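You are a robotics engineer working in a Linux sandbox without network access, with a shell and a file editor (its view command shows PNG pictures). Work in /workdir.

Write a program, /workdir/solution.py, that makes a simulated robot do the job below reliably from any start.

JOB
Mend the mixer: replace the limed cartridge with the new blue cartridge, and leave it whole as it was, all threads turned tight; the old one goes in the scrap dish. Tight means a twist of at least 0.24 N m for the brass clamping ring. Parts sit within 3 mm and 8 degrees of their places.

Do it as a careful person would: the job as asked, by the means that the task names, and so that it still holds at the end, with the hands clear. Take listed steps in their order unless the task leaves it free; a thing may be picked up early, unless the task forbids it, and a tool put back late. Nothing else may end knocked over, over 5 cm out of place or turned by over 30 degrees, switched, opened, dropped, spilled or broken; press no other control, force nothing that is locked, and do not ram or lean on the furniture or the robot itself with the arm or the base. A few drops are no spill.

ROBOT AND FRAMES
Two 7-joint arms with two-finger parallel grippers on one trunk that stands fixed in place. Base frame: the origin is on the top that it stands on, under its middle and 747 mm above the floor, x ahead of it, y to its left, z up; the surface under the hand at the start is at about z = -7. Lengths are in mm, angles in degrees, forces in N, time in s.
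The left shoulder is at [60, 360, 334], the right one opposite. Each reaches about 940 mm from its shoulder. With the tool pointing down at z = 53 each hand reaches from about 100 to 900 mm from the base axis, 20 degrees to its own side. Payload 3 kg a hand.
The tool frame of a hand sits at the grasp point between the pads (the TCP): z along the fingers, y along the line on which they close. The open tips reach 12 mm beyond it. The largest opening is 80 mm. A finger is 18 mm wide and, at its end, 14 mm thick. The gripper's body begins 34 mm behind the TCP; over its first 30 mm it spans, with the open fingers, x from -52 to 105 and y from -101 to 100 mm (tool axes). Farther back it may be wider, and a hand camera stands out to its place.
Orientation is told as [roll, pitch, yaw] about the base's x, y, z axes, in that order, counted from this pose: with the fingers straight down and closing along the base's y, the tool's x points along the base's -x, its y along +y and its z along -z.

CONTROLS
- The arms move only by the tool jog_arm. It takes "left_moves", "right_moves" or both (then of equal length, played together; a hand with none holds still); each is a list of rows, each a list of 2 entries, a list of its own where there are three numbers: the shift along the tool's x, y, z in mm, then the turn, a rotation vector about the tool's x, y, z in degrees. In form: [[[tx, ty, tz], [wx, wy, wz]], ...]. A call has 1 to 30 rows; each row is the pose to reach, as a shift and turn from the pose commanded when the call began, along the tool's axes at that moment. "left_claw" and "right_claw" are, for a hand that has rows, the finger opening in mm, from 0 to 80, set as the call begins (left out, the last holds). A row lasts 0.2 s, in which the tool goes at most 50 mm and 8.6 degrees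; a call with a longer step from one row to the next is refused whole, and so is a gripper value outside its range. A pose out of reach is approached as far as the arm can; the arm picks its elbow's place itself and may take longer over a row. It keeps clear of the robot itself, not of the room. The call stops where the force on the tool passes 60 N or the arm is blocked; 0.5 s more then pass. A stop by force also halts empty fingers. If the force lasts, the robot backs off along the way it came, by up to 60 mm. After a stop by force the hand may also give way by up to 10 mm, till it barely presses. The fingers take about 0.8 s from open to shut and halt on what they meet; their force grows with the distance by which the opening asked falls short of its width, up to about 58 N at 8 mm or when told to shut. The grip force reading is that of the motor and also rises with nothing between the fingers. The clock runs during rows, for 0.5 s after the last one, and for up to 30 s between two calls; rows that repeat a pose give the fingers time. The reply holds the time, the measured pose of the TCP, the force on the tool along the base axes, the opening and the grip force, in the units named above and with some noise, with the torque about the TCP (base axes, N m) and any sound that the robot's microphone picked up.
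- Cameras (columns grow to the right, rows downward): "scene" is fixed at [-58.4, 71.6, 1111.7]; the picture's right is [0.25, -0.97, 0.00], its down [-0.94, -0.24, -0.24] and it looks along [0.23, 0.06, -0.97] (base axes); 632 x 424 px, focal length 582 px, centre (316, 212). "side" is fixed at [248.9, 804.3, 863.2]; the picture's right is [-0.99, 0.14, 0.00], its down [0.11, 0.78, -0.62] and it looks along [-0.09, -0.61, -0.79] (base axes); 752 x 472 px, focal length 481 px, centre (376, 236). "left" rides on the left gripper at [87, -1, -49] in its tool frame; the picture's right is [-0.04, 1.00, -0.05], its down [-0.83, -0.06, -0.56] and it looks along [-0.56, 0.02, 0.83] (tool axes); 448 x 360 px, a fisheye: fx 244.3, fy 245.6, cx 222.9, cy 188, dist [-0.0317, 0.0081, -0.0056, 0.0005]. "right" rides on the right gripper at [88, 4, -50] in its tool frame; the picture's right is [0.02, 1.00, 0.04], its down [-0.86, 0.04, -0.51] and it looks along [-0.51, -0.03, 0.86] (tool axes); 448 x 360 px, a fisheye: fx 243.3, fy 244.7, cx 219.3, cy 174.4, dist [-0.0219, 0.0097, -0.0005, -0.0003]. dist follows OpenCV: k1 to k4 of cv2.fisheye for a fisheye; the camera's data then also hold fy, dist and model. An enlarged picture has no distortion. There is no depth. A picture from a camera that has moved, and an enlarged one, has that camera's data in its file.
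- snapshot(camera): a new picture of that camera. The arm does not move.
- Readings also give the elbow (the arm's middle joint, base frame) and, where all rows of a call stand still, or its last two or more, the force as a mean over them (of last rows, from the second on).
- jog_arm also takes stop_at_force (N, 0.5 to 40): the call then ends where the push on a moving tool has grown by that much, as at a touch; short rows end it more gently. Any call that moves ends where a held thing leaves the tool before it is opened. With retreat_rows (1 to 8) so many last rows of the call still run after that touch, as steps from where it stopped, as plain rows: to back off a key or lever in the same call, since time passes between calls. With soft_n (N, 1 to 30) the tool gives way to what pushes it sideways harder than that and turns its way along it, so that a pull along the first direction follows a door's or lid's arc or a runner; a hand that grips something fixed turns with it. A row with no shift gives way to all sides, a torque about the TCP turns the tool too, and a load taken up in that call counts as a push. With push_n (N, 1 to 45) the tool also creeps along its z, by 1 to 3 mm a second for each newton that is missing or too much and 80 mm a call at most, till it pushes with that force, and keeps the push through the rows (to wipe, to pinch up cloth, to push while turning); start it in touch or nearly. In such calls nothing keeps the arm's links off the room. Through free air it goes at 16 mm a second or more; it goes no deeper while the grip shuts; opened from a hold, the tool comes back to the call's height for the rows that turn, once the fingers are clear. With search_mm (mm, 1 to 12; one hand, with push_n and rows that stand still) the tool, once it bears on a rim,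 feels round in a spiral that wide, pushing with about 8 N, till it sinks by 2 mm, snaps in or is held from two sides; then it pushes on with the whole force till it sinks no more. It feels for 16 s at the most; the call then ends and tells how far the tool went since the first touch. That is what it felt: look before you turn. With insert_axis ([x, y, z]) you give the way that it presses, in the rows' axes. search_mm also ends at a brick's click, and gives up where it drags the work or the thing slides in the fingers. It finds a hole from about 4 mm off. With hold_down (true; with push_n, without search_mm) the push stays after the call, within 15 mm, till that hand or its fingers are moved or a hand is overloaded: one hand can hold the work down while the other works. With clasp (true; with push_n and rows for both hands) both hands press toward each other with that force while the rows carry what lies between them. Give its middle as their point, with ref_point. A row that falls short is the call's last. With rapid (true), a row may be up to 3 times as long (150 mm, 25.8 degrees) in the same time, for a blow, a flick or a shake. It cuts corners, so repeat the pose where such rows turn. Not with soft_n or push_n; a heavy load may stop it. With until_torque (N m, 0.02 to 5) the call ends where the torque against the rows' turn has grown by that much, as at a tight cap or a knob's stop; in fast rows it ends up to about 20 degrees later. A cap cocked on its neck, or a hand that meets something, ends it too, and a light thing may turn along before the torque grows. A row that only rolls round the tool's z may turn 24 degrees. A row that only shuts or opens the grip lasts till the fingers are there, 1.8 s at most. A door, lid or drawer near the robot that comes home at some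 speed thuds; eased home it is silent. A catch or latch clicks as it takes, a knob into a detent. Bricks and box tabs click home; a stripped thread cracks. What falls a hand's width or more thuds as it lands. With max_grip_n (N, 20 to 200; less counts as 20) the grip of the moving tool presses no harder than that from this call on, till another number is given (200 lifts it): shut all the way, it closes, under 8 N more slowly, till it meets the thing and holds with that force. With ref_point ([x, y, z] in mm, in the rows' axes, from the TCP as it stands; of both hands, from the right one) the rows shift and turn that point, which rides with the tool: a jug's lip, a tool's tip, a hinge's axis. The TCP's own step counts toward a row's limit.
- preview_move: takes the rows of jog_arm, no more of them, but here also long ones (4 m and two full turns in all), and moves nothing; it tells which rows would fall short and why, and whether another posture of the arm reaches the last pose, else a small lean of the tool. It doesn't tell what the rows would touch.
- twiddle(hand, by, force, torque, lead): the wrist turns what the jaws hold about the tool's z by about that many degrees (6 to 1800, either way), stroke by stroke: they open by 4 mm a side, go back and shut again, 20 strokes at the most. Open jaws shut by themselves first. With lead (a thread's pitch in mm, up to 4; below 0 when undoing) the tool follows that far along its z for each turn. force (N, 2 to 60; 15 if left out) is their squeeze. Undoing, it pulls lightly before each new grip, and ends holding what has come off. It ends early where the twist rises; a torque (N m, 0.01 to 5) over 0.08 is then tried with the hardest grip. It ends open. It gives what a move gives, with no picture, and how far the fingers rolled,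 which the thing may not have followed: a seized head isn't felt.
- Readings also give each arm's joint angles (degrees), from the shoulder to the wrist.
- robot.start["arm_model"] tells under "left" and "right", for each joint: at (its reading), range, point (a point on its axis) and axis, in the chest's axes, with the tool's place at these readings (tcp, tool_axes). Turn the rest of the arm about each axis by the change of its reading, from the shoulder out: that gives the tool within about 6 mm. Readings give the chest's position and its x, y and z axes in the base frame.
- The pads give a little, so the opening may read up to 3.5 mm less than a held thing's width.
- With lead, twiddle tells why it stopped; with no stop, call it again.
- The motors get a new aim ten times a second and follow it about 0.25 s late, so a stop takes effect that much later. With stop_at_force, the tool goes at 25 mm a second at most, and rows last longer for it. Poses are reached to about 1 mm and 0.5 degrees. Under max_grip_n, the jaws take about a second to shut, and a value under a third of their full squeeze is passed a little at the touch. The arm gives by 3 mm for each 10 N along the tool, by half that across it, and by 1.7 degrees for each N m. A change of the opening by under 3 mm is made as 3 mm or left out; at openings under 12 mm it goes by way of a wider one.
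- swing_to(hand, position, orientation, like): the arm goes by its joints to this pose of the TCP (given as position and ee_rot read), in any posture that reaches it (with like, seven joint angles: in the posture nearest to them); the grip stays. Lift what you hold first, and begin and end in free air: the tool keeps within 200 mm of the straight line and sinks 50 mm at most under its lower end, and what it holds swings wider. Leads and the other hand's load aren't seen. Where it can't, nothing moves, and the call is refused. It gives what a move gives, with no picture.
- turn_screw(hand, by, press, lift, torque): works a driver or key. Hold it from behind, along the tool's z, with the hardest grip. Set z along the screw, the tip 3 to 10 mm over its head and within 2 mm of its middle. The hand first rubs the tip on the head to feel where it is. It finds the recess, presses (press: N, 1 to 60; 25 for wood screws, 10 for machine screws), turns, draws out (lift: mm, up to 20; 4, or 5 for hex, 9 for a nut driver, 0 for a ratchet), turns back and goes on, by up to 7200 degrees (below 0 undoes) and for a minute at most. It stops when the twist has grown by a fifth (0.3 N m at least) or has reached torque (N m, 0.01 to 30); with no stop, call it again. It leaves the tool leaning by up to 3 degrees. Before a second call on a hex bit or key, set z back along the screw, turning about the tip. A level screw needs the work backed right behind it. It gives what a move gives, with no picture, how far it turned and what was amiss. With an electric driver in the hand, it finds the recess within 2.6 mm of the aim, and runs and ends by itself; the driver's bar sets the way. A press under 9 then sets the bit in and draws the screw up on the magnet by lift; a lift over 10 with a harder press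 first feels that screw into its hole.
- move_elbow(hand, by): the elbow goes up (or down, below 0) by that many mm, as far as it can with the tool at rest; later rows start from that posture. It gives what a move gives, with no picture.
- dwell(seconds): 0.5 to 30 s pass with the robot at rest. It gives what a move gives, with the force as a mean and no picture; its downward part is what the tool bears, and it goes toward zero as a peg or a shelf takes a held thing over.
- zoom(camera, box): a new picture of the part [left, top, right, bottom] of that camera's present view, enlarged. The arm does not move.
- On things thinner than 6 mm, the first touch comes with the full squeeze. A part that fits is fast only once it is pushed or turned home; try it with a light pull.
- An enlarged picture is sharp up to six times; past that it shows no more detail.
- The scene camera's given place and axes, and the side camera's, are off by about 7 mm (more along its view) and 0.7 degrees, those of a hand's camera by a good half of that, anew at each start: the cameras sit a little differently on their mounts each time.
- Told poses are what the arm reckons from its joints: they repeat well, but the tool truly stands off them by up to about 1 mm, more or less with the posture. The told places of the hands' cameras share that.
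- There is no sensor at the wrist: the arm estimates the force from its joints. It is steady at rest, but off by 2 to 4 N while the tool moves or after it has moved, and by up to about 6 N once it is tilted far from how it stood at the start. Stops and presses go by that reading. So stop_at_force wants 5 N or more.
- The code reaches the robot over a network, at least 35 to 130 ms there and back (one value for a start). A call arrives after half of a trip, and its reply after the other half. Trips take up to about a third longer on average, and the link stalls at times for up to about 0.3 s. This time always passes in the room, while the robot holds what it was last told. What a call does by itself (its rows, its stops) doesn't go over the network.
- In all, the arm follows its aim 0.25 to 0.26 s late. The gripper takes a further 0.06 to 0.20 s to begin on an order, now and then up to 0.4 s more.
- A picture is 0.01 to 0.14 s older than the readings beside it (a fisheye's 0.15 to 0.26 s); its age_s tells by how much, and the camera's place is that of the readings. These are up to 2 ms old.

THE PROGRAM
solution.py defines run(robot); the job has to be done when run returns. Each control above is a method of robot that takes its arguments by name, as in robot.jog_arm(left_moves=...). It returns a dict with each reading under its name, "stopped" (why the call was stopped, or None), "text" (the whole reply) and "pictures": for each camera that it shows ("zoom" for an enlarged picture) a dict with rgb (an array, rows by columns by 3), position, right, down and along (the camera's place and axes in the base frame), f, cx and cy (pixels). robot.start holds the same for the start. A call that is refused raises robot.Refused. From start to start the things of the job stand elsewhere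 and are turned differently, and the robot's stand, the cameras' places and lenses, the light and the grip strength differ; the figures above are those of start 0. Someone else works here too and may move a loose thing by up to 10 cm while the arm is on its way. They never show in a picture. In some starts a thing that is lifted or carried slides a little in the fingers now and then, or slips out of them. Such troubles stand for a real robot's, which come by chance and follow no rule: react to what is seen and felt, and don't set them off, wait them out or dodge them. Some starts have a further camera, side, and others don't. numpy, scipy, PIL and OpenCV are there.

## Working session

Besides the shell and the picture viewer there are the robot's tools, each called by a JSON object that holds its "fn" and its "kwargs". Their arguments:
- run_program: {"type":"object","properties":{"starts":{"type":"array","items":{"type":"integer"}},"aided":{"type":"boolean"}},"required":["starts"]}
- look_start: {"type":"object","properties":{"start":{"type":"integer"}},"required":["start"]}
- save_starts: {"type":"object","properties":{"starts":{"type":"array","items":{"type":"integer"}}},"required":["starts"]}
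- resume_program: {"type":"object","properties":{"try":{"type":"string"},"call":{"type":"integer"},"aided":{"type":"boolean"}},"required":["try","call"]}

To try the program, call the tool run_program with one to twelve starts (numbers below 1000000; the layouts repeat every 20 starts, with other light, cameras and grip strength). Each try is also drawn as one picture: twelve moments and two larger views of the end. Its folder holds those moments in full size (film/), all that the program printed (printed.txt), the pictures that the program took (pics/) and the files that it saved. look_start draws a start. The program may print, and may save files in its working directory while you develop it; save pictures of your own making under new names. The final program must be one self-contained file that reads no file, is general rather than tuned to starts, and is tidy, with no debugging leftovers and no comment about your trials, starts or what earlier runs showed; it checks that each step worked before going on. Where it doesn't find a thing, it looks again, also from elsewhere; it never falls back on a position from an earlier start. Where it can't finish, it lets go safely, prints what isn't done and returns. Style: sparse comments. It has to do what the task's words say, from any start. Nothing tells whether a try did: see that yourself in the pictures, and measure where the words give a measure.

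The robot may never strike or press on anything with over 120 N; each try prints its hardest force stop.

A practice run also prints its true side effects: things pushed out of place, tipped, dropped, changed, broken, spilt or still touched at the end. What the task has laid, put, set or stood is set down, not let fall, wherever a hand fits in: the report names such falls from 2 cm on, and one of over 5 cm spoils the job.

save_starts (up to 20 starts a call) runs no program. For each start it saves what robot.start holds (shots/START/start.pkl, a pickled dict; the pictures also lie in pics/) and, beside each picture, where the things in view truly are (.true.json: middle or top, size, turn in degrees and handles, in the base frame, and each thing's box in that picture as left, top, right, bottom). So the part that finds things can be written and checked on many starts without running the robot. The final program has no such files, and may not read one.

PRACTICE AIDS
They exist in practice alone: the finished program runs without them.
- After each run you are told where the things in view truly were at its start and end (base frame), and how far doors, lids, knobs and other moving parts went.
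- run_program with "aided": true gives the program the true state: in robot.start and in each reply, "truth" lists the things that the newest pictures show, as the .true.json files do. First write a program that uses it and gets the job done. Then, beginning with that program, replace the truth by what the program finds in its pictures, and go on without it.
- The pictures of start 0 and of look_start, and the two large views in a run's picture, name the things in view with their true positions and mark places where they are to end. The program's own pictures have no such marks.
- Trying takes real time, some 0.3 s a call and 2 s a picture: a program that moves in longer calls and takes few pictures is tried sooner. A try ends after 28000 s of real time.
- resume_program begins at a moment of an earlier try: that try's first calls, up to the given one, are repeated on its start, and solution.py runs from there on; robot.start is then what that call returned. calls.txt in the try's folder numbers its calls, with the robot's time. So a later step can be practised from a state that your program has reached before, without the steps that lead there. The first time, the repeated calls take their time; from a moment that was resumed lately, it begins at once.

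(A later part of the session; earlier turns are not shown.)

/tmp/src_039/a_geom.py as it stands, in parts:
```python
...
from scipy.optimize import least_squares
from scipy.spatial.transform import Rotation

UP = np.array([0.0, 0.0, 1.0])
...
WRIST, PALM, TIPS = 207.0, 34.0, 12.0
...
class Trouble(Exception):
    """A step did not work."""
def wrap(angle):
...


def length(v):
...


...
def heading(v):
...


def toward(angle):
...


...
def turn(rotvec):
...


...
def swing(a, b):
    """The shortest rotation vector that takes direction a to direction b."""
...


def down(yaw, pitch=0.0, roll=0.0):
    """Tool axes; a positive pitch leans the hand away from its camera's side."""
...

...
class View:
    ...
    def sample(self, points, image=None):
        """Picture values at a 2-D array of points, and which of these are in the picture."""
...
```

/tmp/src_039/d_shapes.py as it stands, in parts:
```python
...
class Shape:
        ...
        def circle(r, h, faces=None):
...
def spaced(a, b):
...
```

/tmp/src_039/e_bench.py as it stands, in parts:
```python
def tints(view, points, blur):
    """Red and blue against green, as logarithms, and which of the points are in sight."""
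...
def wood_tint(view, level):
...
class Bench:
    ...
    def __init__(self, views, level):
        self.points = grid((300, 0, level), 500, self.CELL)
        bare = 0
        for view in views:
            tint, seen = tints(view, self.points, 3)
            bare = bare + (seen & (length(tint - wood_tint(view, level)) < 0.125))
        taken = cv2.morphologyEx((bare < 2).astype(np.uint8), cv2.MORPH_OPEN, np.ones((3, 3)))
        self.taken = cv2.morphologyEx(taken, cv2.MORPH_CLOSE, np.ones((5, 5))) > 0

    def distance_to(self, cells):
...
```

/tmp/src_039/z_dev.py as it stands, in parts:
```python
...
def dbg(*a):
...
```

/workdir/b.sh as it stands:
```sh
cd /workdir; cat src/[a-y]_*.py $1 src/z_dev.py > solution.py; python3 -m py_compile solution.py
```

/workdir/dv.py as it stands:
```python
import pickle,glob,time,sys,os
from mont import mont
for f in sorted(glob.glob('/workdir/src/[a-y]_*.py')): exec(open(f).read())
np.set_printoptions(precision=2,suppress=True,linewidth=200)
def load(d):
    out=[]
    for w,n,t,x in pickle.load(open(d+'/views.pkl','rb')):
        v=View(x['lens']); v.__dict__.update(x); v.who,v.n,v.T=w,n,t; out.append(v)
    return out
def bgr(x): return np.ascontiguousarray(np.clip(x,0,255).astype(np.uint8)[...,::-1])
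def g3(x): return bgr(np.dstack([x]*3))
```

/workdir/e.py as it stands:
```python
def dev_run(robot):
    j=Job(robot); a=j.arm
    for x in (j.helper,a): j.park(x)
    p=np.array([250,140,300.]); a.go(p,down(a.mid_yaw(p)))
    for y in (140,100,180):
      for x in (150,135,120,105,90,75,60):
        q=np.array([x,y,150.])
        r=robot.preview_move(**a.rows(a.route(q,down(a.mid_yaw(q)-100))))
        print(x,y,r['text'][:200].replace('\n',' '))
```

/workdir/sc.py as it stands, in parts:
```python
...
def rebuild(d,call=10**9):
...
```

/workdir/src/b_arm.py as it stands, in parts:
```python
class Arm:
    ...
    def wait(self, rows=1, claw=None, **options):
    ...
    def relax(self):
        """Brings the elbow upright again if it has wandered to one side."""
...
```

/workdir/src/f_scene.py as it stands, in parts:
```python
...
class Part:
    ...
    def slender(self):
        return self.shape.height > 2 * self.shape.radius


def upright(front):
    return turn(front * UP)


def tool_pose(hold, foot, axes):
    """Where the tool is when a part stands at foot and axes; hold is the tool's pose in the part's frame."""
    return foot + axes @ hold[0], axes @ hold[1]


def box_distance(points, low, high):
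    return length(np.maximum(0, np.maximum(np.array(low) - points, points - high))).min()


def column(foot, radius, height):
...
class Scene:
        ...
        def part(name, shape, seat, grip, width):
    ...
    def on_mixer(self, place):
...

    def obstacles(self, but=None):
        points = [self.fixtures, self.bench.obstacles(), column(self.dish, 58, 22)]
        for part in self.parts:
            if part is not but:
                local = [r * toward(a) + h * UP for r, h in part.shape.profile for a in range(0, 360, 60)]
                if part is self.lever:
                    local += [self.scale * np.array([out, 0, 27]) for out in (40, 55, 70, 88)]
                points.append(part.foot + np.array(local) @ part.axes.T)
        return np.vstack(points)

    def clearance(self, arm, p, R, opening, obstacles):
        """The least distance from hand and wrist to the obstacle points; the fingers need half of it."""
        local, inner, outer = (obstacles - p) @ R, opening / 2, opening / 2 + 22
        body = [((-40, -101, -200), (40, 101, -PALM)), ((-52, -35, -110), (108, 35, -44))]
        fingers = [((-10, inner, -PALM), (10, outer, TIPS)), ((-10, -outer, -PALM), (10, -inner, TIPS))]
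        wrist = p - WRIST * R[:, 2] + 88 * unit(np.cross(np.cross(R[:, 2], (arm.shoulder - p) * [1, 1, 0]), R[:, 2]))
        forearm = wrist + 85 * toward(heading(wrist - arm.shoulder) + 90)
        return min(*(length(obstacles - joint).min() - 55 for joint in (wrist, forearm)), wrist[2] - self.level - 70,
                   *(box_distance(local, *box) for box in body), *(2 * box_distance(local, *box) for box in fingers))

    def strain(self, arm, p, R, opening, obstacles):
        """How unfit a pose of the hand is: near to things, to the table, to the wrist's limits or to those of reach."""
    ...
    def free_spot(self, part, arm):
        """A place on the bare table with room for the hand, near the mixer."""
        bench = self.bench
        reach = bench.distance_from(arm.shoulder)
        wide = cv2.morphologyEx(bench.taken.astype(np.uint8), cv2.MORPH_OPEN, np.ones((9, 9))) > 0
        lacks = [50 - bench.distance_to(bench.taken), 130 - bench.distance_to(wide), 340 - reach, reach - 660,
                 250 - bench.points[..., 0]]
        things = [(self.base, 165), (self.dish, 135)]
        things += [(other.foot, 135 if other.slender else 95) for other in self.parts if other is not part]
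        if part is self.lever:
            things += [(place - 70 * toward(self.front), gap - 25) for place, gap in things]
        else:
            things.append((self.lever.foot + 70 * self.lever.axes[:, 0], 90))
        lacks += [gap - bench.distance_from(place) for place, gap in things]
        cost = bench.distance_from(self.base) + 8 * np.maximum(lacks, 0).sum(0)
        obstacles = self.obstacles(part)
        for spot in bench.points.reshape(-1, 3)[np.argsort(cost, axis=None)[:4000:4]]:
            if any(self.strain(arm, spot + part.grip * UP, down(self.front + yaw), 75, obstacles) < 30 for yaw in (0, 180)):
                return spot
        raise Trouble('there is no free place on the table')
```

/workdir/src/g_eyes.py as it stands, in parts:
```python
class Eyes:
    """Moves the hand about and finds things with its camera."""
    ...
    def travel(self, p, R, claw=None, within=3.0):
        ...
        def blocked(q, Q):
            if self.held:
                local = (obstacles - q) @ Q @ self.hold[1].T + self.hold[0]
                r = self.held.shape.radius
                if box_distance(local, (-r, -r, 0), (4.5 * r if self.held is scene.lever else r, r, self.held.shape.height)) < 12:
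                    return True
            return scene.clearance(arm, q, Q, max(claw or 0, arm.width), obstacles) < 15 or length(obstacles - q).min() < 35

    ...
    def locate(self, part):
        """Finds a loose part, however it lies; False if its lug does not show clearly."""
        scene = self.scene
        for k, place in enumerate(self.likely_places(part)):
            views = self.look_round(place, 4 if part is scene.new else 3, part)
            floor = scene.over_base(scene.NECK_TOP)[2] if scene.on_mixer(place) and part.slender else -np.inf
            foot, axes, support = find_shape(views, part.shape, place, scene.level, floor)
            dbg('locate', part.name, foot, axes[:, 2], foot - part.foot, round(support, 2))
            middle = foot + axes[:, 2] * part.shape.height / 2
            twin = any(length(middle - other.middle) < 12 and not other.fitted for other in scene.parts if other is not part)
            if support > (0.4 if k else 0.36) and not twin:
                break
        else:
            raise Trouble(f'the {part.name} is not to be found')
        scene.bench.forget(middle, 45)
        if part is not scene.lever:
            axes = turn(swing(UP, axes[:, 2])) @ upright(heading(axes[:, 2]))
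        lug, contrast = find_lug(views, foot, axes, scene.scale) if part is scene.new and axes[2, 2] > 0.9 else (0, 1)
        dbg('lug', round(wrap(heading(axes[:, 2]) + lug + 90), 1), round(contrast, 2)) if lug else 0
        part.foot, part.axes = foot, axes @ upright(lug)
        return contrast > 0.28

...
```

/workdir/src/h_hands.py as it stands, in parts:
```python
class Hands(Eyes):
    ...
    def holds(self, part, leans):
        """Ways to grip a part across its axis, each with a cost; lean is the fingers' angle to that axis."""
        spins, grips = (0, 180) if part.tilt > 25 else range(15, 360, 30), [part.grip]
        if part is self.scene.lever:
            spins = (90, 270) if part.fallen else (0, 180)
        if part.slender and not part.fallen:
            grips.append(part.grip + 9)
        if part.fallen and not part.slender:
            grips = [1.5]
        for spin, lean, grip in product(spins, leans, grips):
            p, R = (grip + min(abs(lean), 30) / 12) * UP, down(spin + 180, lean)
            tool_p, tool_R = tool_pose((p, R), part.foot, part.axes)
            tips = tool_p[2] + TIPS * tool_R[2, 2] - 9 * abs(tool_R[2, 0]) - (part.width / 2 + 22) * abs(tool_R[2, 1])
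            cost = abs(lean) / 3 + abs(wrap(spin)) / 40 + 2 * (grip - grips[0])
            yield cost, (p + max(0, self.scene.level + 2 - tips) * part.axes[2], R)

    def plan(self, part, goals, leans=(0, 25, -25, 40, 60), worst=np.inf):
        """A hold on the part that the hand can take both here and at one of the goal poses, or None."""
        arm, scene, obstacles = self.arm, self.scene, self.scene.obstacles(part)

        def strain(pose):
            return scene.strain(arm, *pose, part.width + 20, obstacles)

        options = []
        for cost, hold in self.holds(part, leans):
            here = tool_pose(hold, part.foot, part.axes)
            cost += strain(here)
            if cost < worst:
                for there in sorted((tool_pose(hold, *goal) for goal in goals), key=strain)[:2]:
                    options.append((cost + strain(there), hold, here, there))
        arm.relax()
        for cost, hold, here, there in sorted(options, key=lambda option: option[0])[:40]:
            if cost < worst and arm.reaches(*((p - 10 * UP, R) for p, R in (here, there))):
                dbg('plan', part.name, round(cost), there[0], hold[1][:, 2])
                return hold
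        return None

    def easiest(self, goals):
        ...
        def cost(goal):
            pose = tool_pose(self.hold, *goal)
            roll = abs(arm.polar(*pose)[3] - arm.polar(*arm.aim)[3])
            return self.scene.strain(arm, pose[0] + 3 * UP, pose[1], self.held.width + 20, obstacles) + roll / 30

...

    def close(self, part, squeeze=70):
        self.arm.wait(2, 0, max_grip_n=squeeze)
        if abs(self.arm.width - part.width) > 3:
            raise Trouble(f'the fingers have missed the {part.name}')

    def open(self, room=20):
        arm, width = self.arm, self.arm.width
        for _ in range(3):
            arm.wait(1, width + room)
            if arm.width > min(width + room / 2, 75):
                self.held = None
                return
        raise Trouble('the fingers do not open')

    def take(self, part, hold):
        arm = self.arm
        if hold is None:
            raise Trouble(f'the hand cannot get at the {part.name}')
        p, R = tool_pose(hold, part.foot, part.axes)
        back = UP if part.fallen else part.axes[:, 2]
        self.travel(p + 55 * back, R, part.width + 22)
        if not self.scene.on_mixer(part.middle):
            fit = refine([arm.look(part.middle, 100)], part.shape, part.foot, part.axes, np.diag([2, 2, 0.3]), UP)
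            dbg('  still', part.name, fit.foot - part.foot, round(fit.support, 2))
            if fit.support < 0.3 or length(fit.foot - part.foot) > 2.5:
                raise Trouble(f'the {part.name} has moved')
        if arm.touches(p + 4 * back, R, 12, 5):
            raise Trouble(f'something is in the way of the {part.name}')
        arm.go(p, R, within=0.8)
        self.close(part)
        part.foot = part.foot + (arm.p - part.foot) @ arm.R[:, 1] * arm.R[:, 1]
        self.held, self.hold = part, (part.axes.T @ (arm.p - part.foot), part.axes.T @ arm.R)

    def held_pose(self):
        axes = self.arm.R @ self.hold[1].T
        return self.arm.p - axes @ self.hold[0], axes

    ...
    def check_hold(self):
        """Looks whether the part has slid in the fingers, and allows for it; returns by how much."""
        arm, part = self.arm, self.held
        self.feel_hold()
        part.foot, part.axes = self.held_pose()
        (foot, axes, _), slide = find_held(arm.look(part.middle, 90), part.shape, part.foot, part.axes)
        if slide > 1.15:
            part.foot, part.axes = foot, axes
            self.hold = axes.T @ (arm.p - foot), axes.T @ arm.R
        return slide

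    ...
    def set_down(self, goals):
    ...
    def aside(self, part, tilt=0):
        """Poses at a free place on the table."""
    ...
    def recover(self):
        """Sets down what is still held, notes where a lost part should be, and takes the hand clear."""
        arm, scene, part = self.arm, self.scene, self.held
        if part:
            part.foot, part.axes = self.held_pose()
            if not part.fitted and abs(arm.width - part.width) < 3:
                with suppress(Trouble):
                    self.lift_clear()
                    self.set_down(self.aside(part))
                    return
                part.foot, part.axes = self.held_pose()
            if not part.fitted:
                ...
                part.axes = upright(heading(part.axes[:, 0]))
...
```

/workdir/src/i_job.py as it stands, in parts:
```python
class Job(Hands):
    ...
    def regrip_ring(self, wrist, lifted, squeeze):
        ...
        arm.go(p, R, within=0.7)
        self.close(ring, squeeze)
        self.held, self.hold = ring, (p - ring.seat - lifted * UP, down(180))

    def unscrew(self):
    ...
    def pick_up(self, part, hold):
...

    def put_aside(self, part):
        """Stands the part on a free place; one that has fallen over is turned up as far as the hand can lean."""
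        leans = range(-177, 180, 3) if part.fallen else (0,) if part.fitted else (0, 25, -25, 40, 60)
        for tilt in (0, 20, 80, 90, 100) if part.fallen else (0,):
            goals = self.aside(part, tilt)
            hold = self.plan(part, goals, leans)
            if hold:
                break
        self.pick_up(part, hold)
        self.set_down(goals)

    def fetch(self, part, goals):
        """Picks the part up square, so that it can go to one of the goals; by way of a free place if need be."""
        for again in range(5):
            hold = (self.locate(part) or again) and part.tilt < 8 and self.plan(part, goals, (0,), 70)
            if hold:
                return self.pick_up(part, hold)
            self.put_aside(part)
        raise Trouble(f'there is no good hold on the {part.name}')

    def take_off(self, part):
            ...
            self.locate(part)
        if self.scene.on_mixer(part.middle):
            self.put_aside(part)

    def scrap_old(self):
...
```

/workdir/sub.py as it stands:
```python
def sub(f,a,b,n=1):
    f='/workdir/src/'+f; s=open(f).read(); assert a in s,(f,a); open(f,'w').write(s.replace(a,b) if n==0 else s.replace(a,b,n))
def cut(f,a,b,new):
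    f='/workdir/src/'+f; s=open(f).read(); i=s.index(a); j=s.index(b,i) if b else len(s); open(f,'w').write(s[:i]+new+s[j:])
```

View /tmp/b.png

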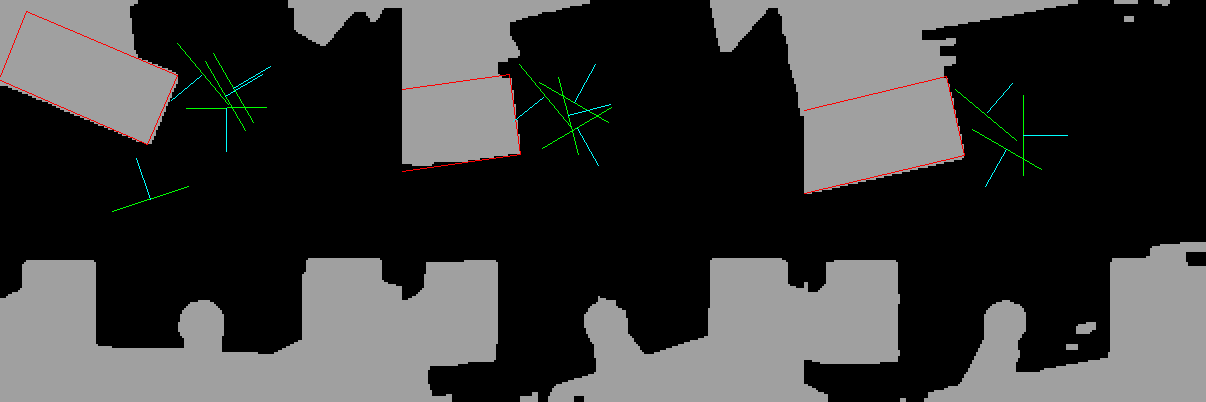

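```bash
cd /workdir && cp -r src /tmp/src_053 && python3 - <<'E'
from sub import *
cut('e_bench.py','    def obstacles(',None,'''    def tall(self):
        """Wide things ahead of the robot, such as the leaflet."""
        wide = cv2.morphologyEx(self.taken.astype(np.uint8), cv2.MORPH_OPEN, np.ones((13, 13)))
        return self.taken & (cv2.dilate(wide, np.ones((9, 9))) > 0) & (self.points[..., 0] > 230)

    def obstacles(self):
        edges = (self.tall() & (self.distance_to(~self.tall()) < 20))[::3, ::3]
        points = self.points[::3, ::3]
        return np.vstack([points[self.taken[::3, ::3]] + 20 * UP] + [points[edges] + z * UP for z in range(50, 300, 60)])
''')
sub('f_scene.py',"""        wide = cv2.morphologyEx(bench.taken.astype(np.uint8), cv2.MORPH_OPEN, np.ones((9, 9))) > 0
""","")
sub('f_scene.py',"130 - bench.distance_to(wide)","170 - bench.distance_to(bench.tall())")
# holds carry their width
sub('f_scene.py','''def upright(front):''','''# The tool's pose in a part's frame, and the part's width there.
Hold = namedtuple('Hold', 'p R width')


def upright(front):''')
cut('f_scene.py','def tool_pose(','def box_distance','''def tool_pose(hold, foot, axes):
    return foot + axes @ hold.p, axes @ hold.R


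''')
sub('g_eyes.py',"self.hold[1].T + self.hold[0]","self.hold.R.T + self.hold.p")
cut('h_hands.py',"        spins, grips = ","    def plan(",'''        spins, grips = (0, 180) if part.tilt > 25 else range(15, 360, 30), [(0, part.grip, part.width)]
        if part is self.scene.lever:
            spins = (90, 270) if part.fallen else (0, 180)
        if part.slender:
            grips.append((40, 18, 2 * part.shape.radius) if part.fallen else (18, part.grip + 9, part.width))
        elif part.fallen:
            grips = [(0, 1.5, part.width)]
        for spin, lean, (cost, height, width) in product(spins, leans, grips):
            hold = Hold((height + min(abs(lean), 30) / 12) * UP, down(spin + 180, lean), width)
            p, R = tool_pose(hold, part.foot, part.axes)
            tips = p[2] + TIPS * R[2, 2] - 9 * abs(R[2, 0]) - (width / 2 + 22) * abs(R[2, 1])
            rise = max(0, self.scene.level + 2 - tips)
            yield cost + abs(lean) / 3 + abs(wrap(spin)) / 40, hold._replace(p=hold.p + rise * part.axes[2])

''')
cut('h_hands.py',"        def strain(pose):","        arm.relax()\n        for cost, hold, here",'''        options = []
        for cost, hold in self.holds(part, leans):
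            here = tool_pose(hold, part.foot, part.axes)
            cost += scene.strain(arm, *here, hold.width + 20, obstacles)
            if cost < worst:
                ends = [tool_pose(hold, *goal) for goal in goals]
                strains = [scene.strain(arm, *end, hold.width + 20, obstacles) for end in ends]
                options += [(cost + strains[k], hold, here, ends[k]) for k in np.argsort(strains)[:2]]
''')
sub('h_hands.py',"self.scene.obstacles(part)\n\n        options","self.scene.obstacles(part)\n        options")
sub('h_hands.py',"self.held.width","self.hold.width",0)
cut('h_hands.py',"    def close(","    def open(",'''    def close(self, part, width, squeeze=70):
        arm = self.arm
        arm.wait(2, 0, max_grip_n=squeeze)
        if abs(arm.width - width) > 3:
            raise Trouble(f'the fingers have missed the {part.name}')
        part.foot = part.foot + (arm.p - part.foot) @ arm.R[:, 1] * arm.R[:, 1]
        self.note_hold(part)

    def note_hold(self, part):
        arm = self.arm
        self.held, self.hold = part, Hold(part.axes.T @ (arm.p - part.foot), part.axes.T @ arm.R, arm.width)

''')
sub('h_hands.py',"R, part.width + 22)","R, hold.width + 22)")
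cut('h_hands.py',"        self.close(part)\n","    def held_pose","        self.close(part, hold.width)\n\n")
sub('h_hands.py',"self.hold[1]","self.hold.R",0); sub('h_hands.py',"self.hold[0]","self.hold.p",0)
sub('h_hands.py',"self.hold = axes.T @ (arm.p - foot), axes.T @ arm.R","self.note_hold(part)")
sub('h_hands.py',"abs(arm.width - part.width) < 3","abs(arm.width - self.hold.width) < 3")
sub('i_job.py',"self.hold[1]","self.hold.R",0)
sub('i_job.py',"""        self.close(ring, squeeze)
        self.held, self.hold = ring, (p - ring.seat - lifted * UP, down(180))
""","""        ring.foot, ring.axes = ring.seat + lifted * UP, upright(self.scene.front)
        self.close(ring, ring.width, squeeze)
""")
sub('g_eyes.py',"""            axes = turn(swing(UP, axes[:, 2])) @ upright(heading(axes[:, 2]))
""","""            axes = turn(swing(UP, axes[:, 2])) @ upright(heading(part.axes[:, 0] if axes[2, 2] > 0.9 else axes[:, 2]))
""")
sub('g_eyes.py',"wrap(heading(axes[:, 2]) + lug + 90)","wrap(heading(axes[:, 0]) + lug + 90)")
cut('i_job.py',"    def put_aside(","    def fetch(",'''    def put_aside(self, part):
        """Stands the part on a free place; one that has fallen over is turned up as far as the hand can lean."""
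        leans = range(-177, 180, 3) if part.fallen else (0,) if part.fitted else (0, 25, -25, 40, 60)
        for tilt in (0, 20, 80, 90, 100) if part.fallen else (0,):
            goals = self.aside(part, tilt)
            if hold := self.plan(part, goals, leans):
                self.pick_up(part, hold)
                return self.set_down(goals)
        raise Trouble(f'the hand cannot get at the {part.name}')

    def make_room(self, part):
        """Moves away the parts that stand close by one that has dropped among them."""
        scene = self.scene
        for other in (scene.lever, scene.shroud, scene.ring, scene.new):
            if other is not part and not other.fitted and cdist(part.surface(), other.surface()).min() < 30:
                self.locate(other)
                self.put_aside(other)

''')
sub('i_job.py',"""                return self.pick_up(part, hold)
            self.put_aside(part)
""","""                return self.pick_up(part, hold)
            if not self.put_aside(part):
                self.make_room(part)
""")
sub('i_job.py',"""                return self.set_down(goals)
        raise Trouble(f'the hand cannot get at the {part.name}')
""","""                self.set_down(goals)
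                return True
        return False
""")
sub('i_job.py',"""                self.locate(other)
                self.put_aside(other)
""","""                self.locate(other)
                if self.put_aside(other):
                    return
        raise Trouble(f'the hand cannot get at the {part.name}')
""")
sub('i_job.py',"Moves away the parts that stand close by one that has dropped among them.","Moves away a part that stands close by this one.")
sub('i_job.py',"""        if self.scene.on_mixer(part.middle):
            self.put_aside(part)
""","""        if self.scene.on_mixer(part.middle) and not self.put_aside(part):
            raise Trouble(f'the hand cannot get at the {part.name}')
""")
sub('a_geom.py',"from scipy.spatial.transform","from scipy.spatial.distance import cdist\nfrom scipy.spatial.transform")
sub('f_scene.py',"""        return self.shape.height > 2 * self.shape.radius
""","""        return self.shape.height > 2 * self.shape.radius

    def surface(self):
        local = [r * toward(a) + h * UP for r, h in self.shape.profile for a in range(0, 360, 60)]
        local += [point for line in self.shape.lines[:3] for point in spaced(line[:3], line[3:6])[::5]]
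        return self.foot + np.array(local) @ self.axes.T
""")
cut('f_scene.py',"        points = [self.fixtures, self.bench","    def clearance","""        parts = [part.surface() for part in self.parts if part is not but]
        return np.vstack([self.fixtures, self.bench.obstacles(), column(self.dish, 58, 22), *parts])

""")
E
grep -n "def scrap_old" -A19 src/i_job.py | head -3
cat > t14.py <<'E'
from sc import *
ims=[]
for d in sorted(glob.glob('runs/041_*')+glob.glob('runs/053_*')):
    h,sc,arm,V=rebuild(d[5:],60); b=sc.bench
    im=g3((b.taken*100+b.tall()*150).T[::-1,::-1])
    def px(p): return int((500-p[1])/5),int((800-p[0])/5)
    cv2.circle(im,px(sc.base),10,(0,255,0)); cv2.circle(im,px(sc.dish),10,(0,0,255)); cv2.circle(im,px(sc.new.foot),3,(255,100,0))
    for p in sc.parts[:3]:
        p.foot=sc.free_spot(p,arm); cv2.circle(im,px(p.foot),4,(0,255,255))
    ims.append(im)
cv2.imwrite('/tmp/b.png',np.vstack([np.hstack(ims[i:i+6]) for i in range(0,24,6)])); print(len(sc.obstacles()))
E
python3 t14.py
```

```text
96:    def scrap_old(self):
97-        scene, old = self.scene, self.scene.old
98-
2253
```

View /tmp/b.png

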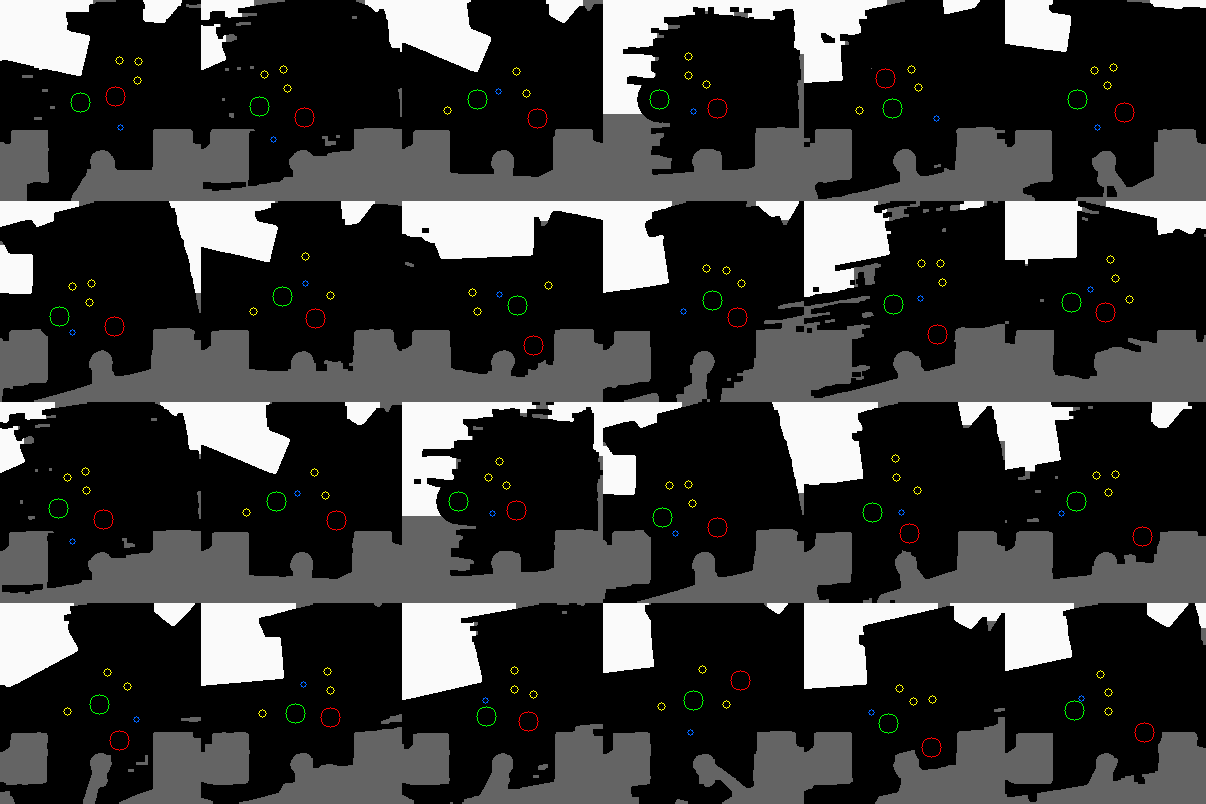

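```bash
cd /workdir && cat > t15.py <<'E'
from sc import *
rows=[]
for d in ('053_start44','041_start52'):
    h,sc,arm,V=rebuild(d,60)
    ov=[v for v in V if v.who.startswith('overviews')][:3]+[v for v in V if v.who.startswith('scene_view')][:1]
    pts=sc.bench.points; r=[]
    for v in ov:
        rgb,seen=v.sample(pts); t,s=tints(v,pts,3); t=t-wood_tint(v,sc.level)
        a=bgr(rgb*seen[...,None]); b=bgr(np.dstack([128+t[...,0]*400,128+0*t[...,0],128+t[...,1]*400])*s[...,None])
        r.append(np.vstack([x.transpose(1,0,2)[::-1,::-1] for x in (a,b)]))
    rows.append(np.hstack(r))
cv2.imwrite('/tmp/b.png',np.hstack(rows))
E
python3 t15.py
```

```text
(no output)
```

View /tmp/b.png

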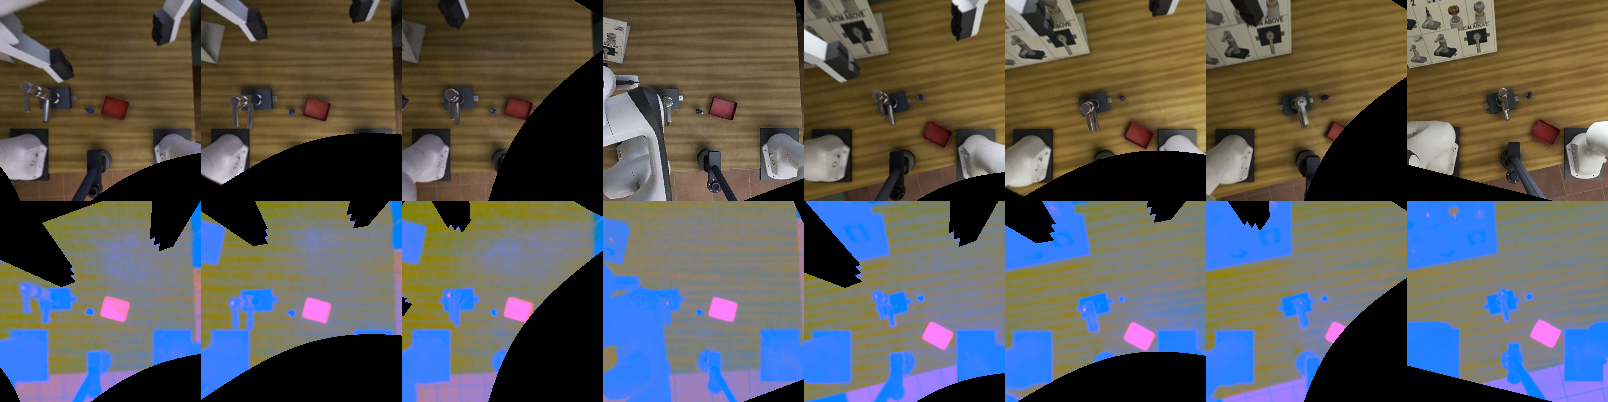

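```bash
cd /workdir && python3 - <<'E'
from sub import *
sub('e_bench.py',"""            bare = bare + (seen & (length(tint - wood_tint(view, level)) < 0.125))
""","""            wood = wood_tint(view, level)
            depth = np.clip(tint @ wood / (wood @ wood + 1e-9), 1, 1.6)
            bare = bare + (seen & (length(tint - depth[..., None] * wood) < 0.125))
""")
E
python3 t14.py
cat > e_drop.py <<'E'
def dev_run(robot):
    seed=int(abs(robot.start['right_position'][0]*977+robot.start['pictures']['scene']['position'][2]*131))
    rng=np.random.default_rng(seed+SALT)
    todo={name:rng.integers(0,2) for name in rng.choice(NAMES,COUNT,replace=False)}
    old=Eyes.travel
    def travel(self,p,R,claw=None,within=3.0):
        arm=self.arm
        if self.held and self.held.name in todo and length((p-arm.p)[:2])>60:
            todo[self.held.name]-=1+self.held.slender
            if todo[self.held.name]<0:
                del todo[self.held.name]
                def follow(poses,claw=None,**o):
                    del arm.follow
                    k=rng.integers(0,len(poses)-2); w=arm.width
                    if k: arm.follow(poses[:k])
                    arm.follow(poses[k:k+3],w+4); arm.wait(4,0)
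                    dbg('! DROP',self.held.name,arm.p)
                    arm.stopped='dropped: the held thing left the tool'
                    return False
                arm.follow=follow
        old(self,p,R,claw,within)
    Eyes.travel=travel
    _job(robot)
_job=run
E
(echo "SALT,COUNT,NAMES=0,2,['lever','shroud','ring','limed cartridge','blue cartridge']"; cat e_drop.py) > e.py; sh b.sh e.py; grep -h -B3 -A4 "left the tool" runs/053_start43/log.txt runs/053_start55/log.txt| grep -E " T |travel" | cut -c1-150
```

```text
2102
        T limed cartridge [301.0, 125.0, 106.0] y-93.0 t0 z[72.0, 140.0]
68 travel<carry<set_down<put_aside jog_arm r t96.7  p[479.9, -29.5, 44.7] [-0.3, 0.9, -14.9] F[-1.4, -0.2, 3.2] Tz0.16 w22.6/0.1 q[27, 29, 10, 128, -1
        T chrome shroud [474.0, -31.0, 16.0] y-102.0 t22 z[-5.0, 36.0]
        T chrome shroud [468.0, -25.0, 8.0] y-104.0 t0 z[-2.0, 19.0]
215 travel<carry<set_down<put_aside jog_arm r t298.7  p[321.9, -20.4, 187.4] [-0.7, -22.0, -147.0] F[1.8, 0.2, 0.8] Tz0.14 w0.0/35.4 q[19, 4, 31, 135,
        T blue cartridge [366.0, 56.0, 37.0] y-94.0 t17 z[-3.0, 78.0]
        T blue cartridge [415.0, 40.0, 10.0] y-119.0 t90 z[-8.0, 28.0]
218 travel<look_round<locate<fetch jog_arm r t303.3 {'right_claw': 80.0} p[358.3, -15.5, 186.3] [-0.1, -0.3, 179.9] F[0.7, -0.3, 1.8] Tz0.1 w79.9/0.0 
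```

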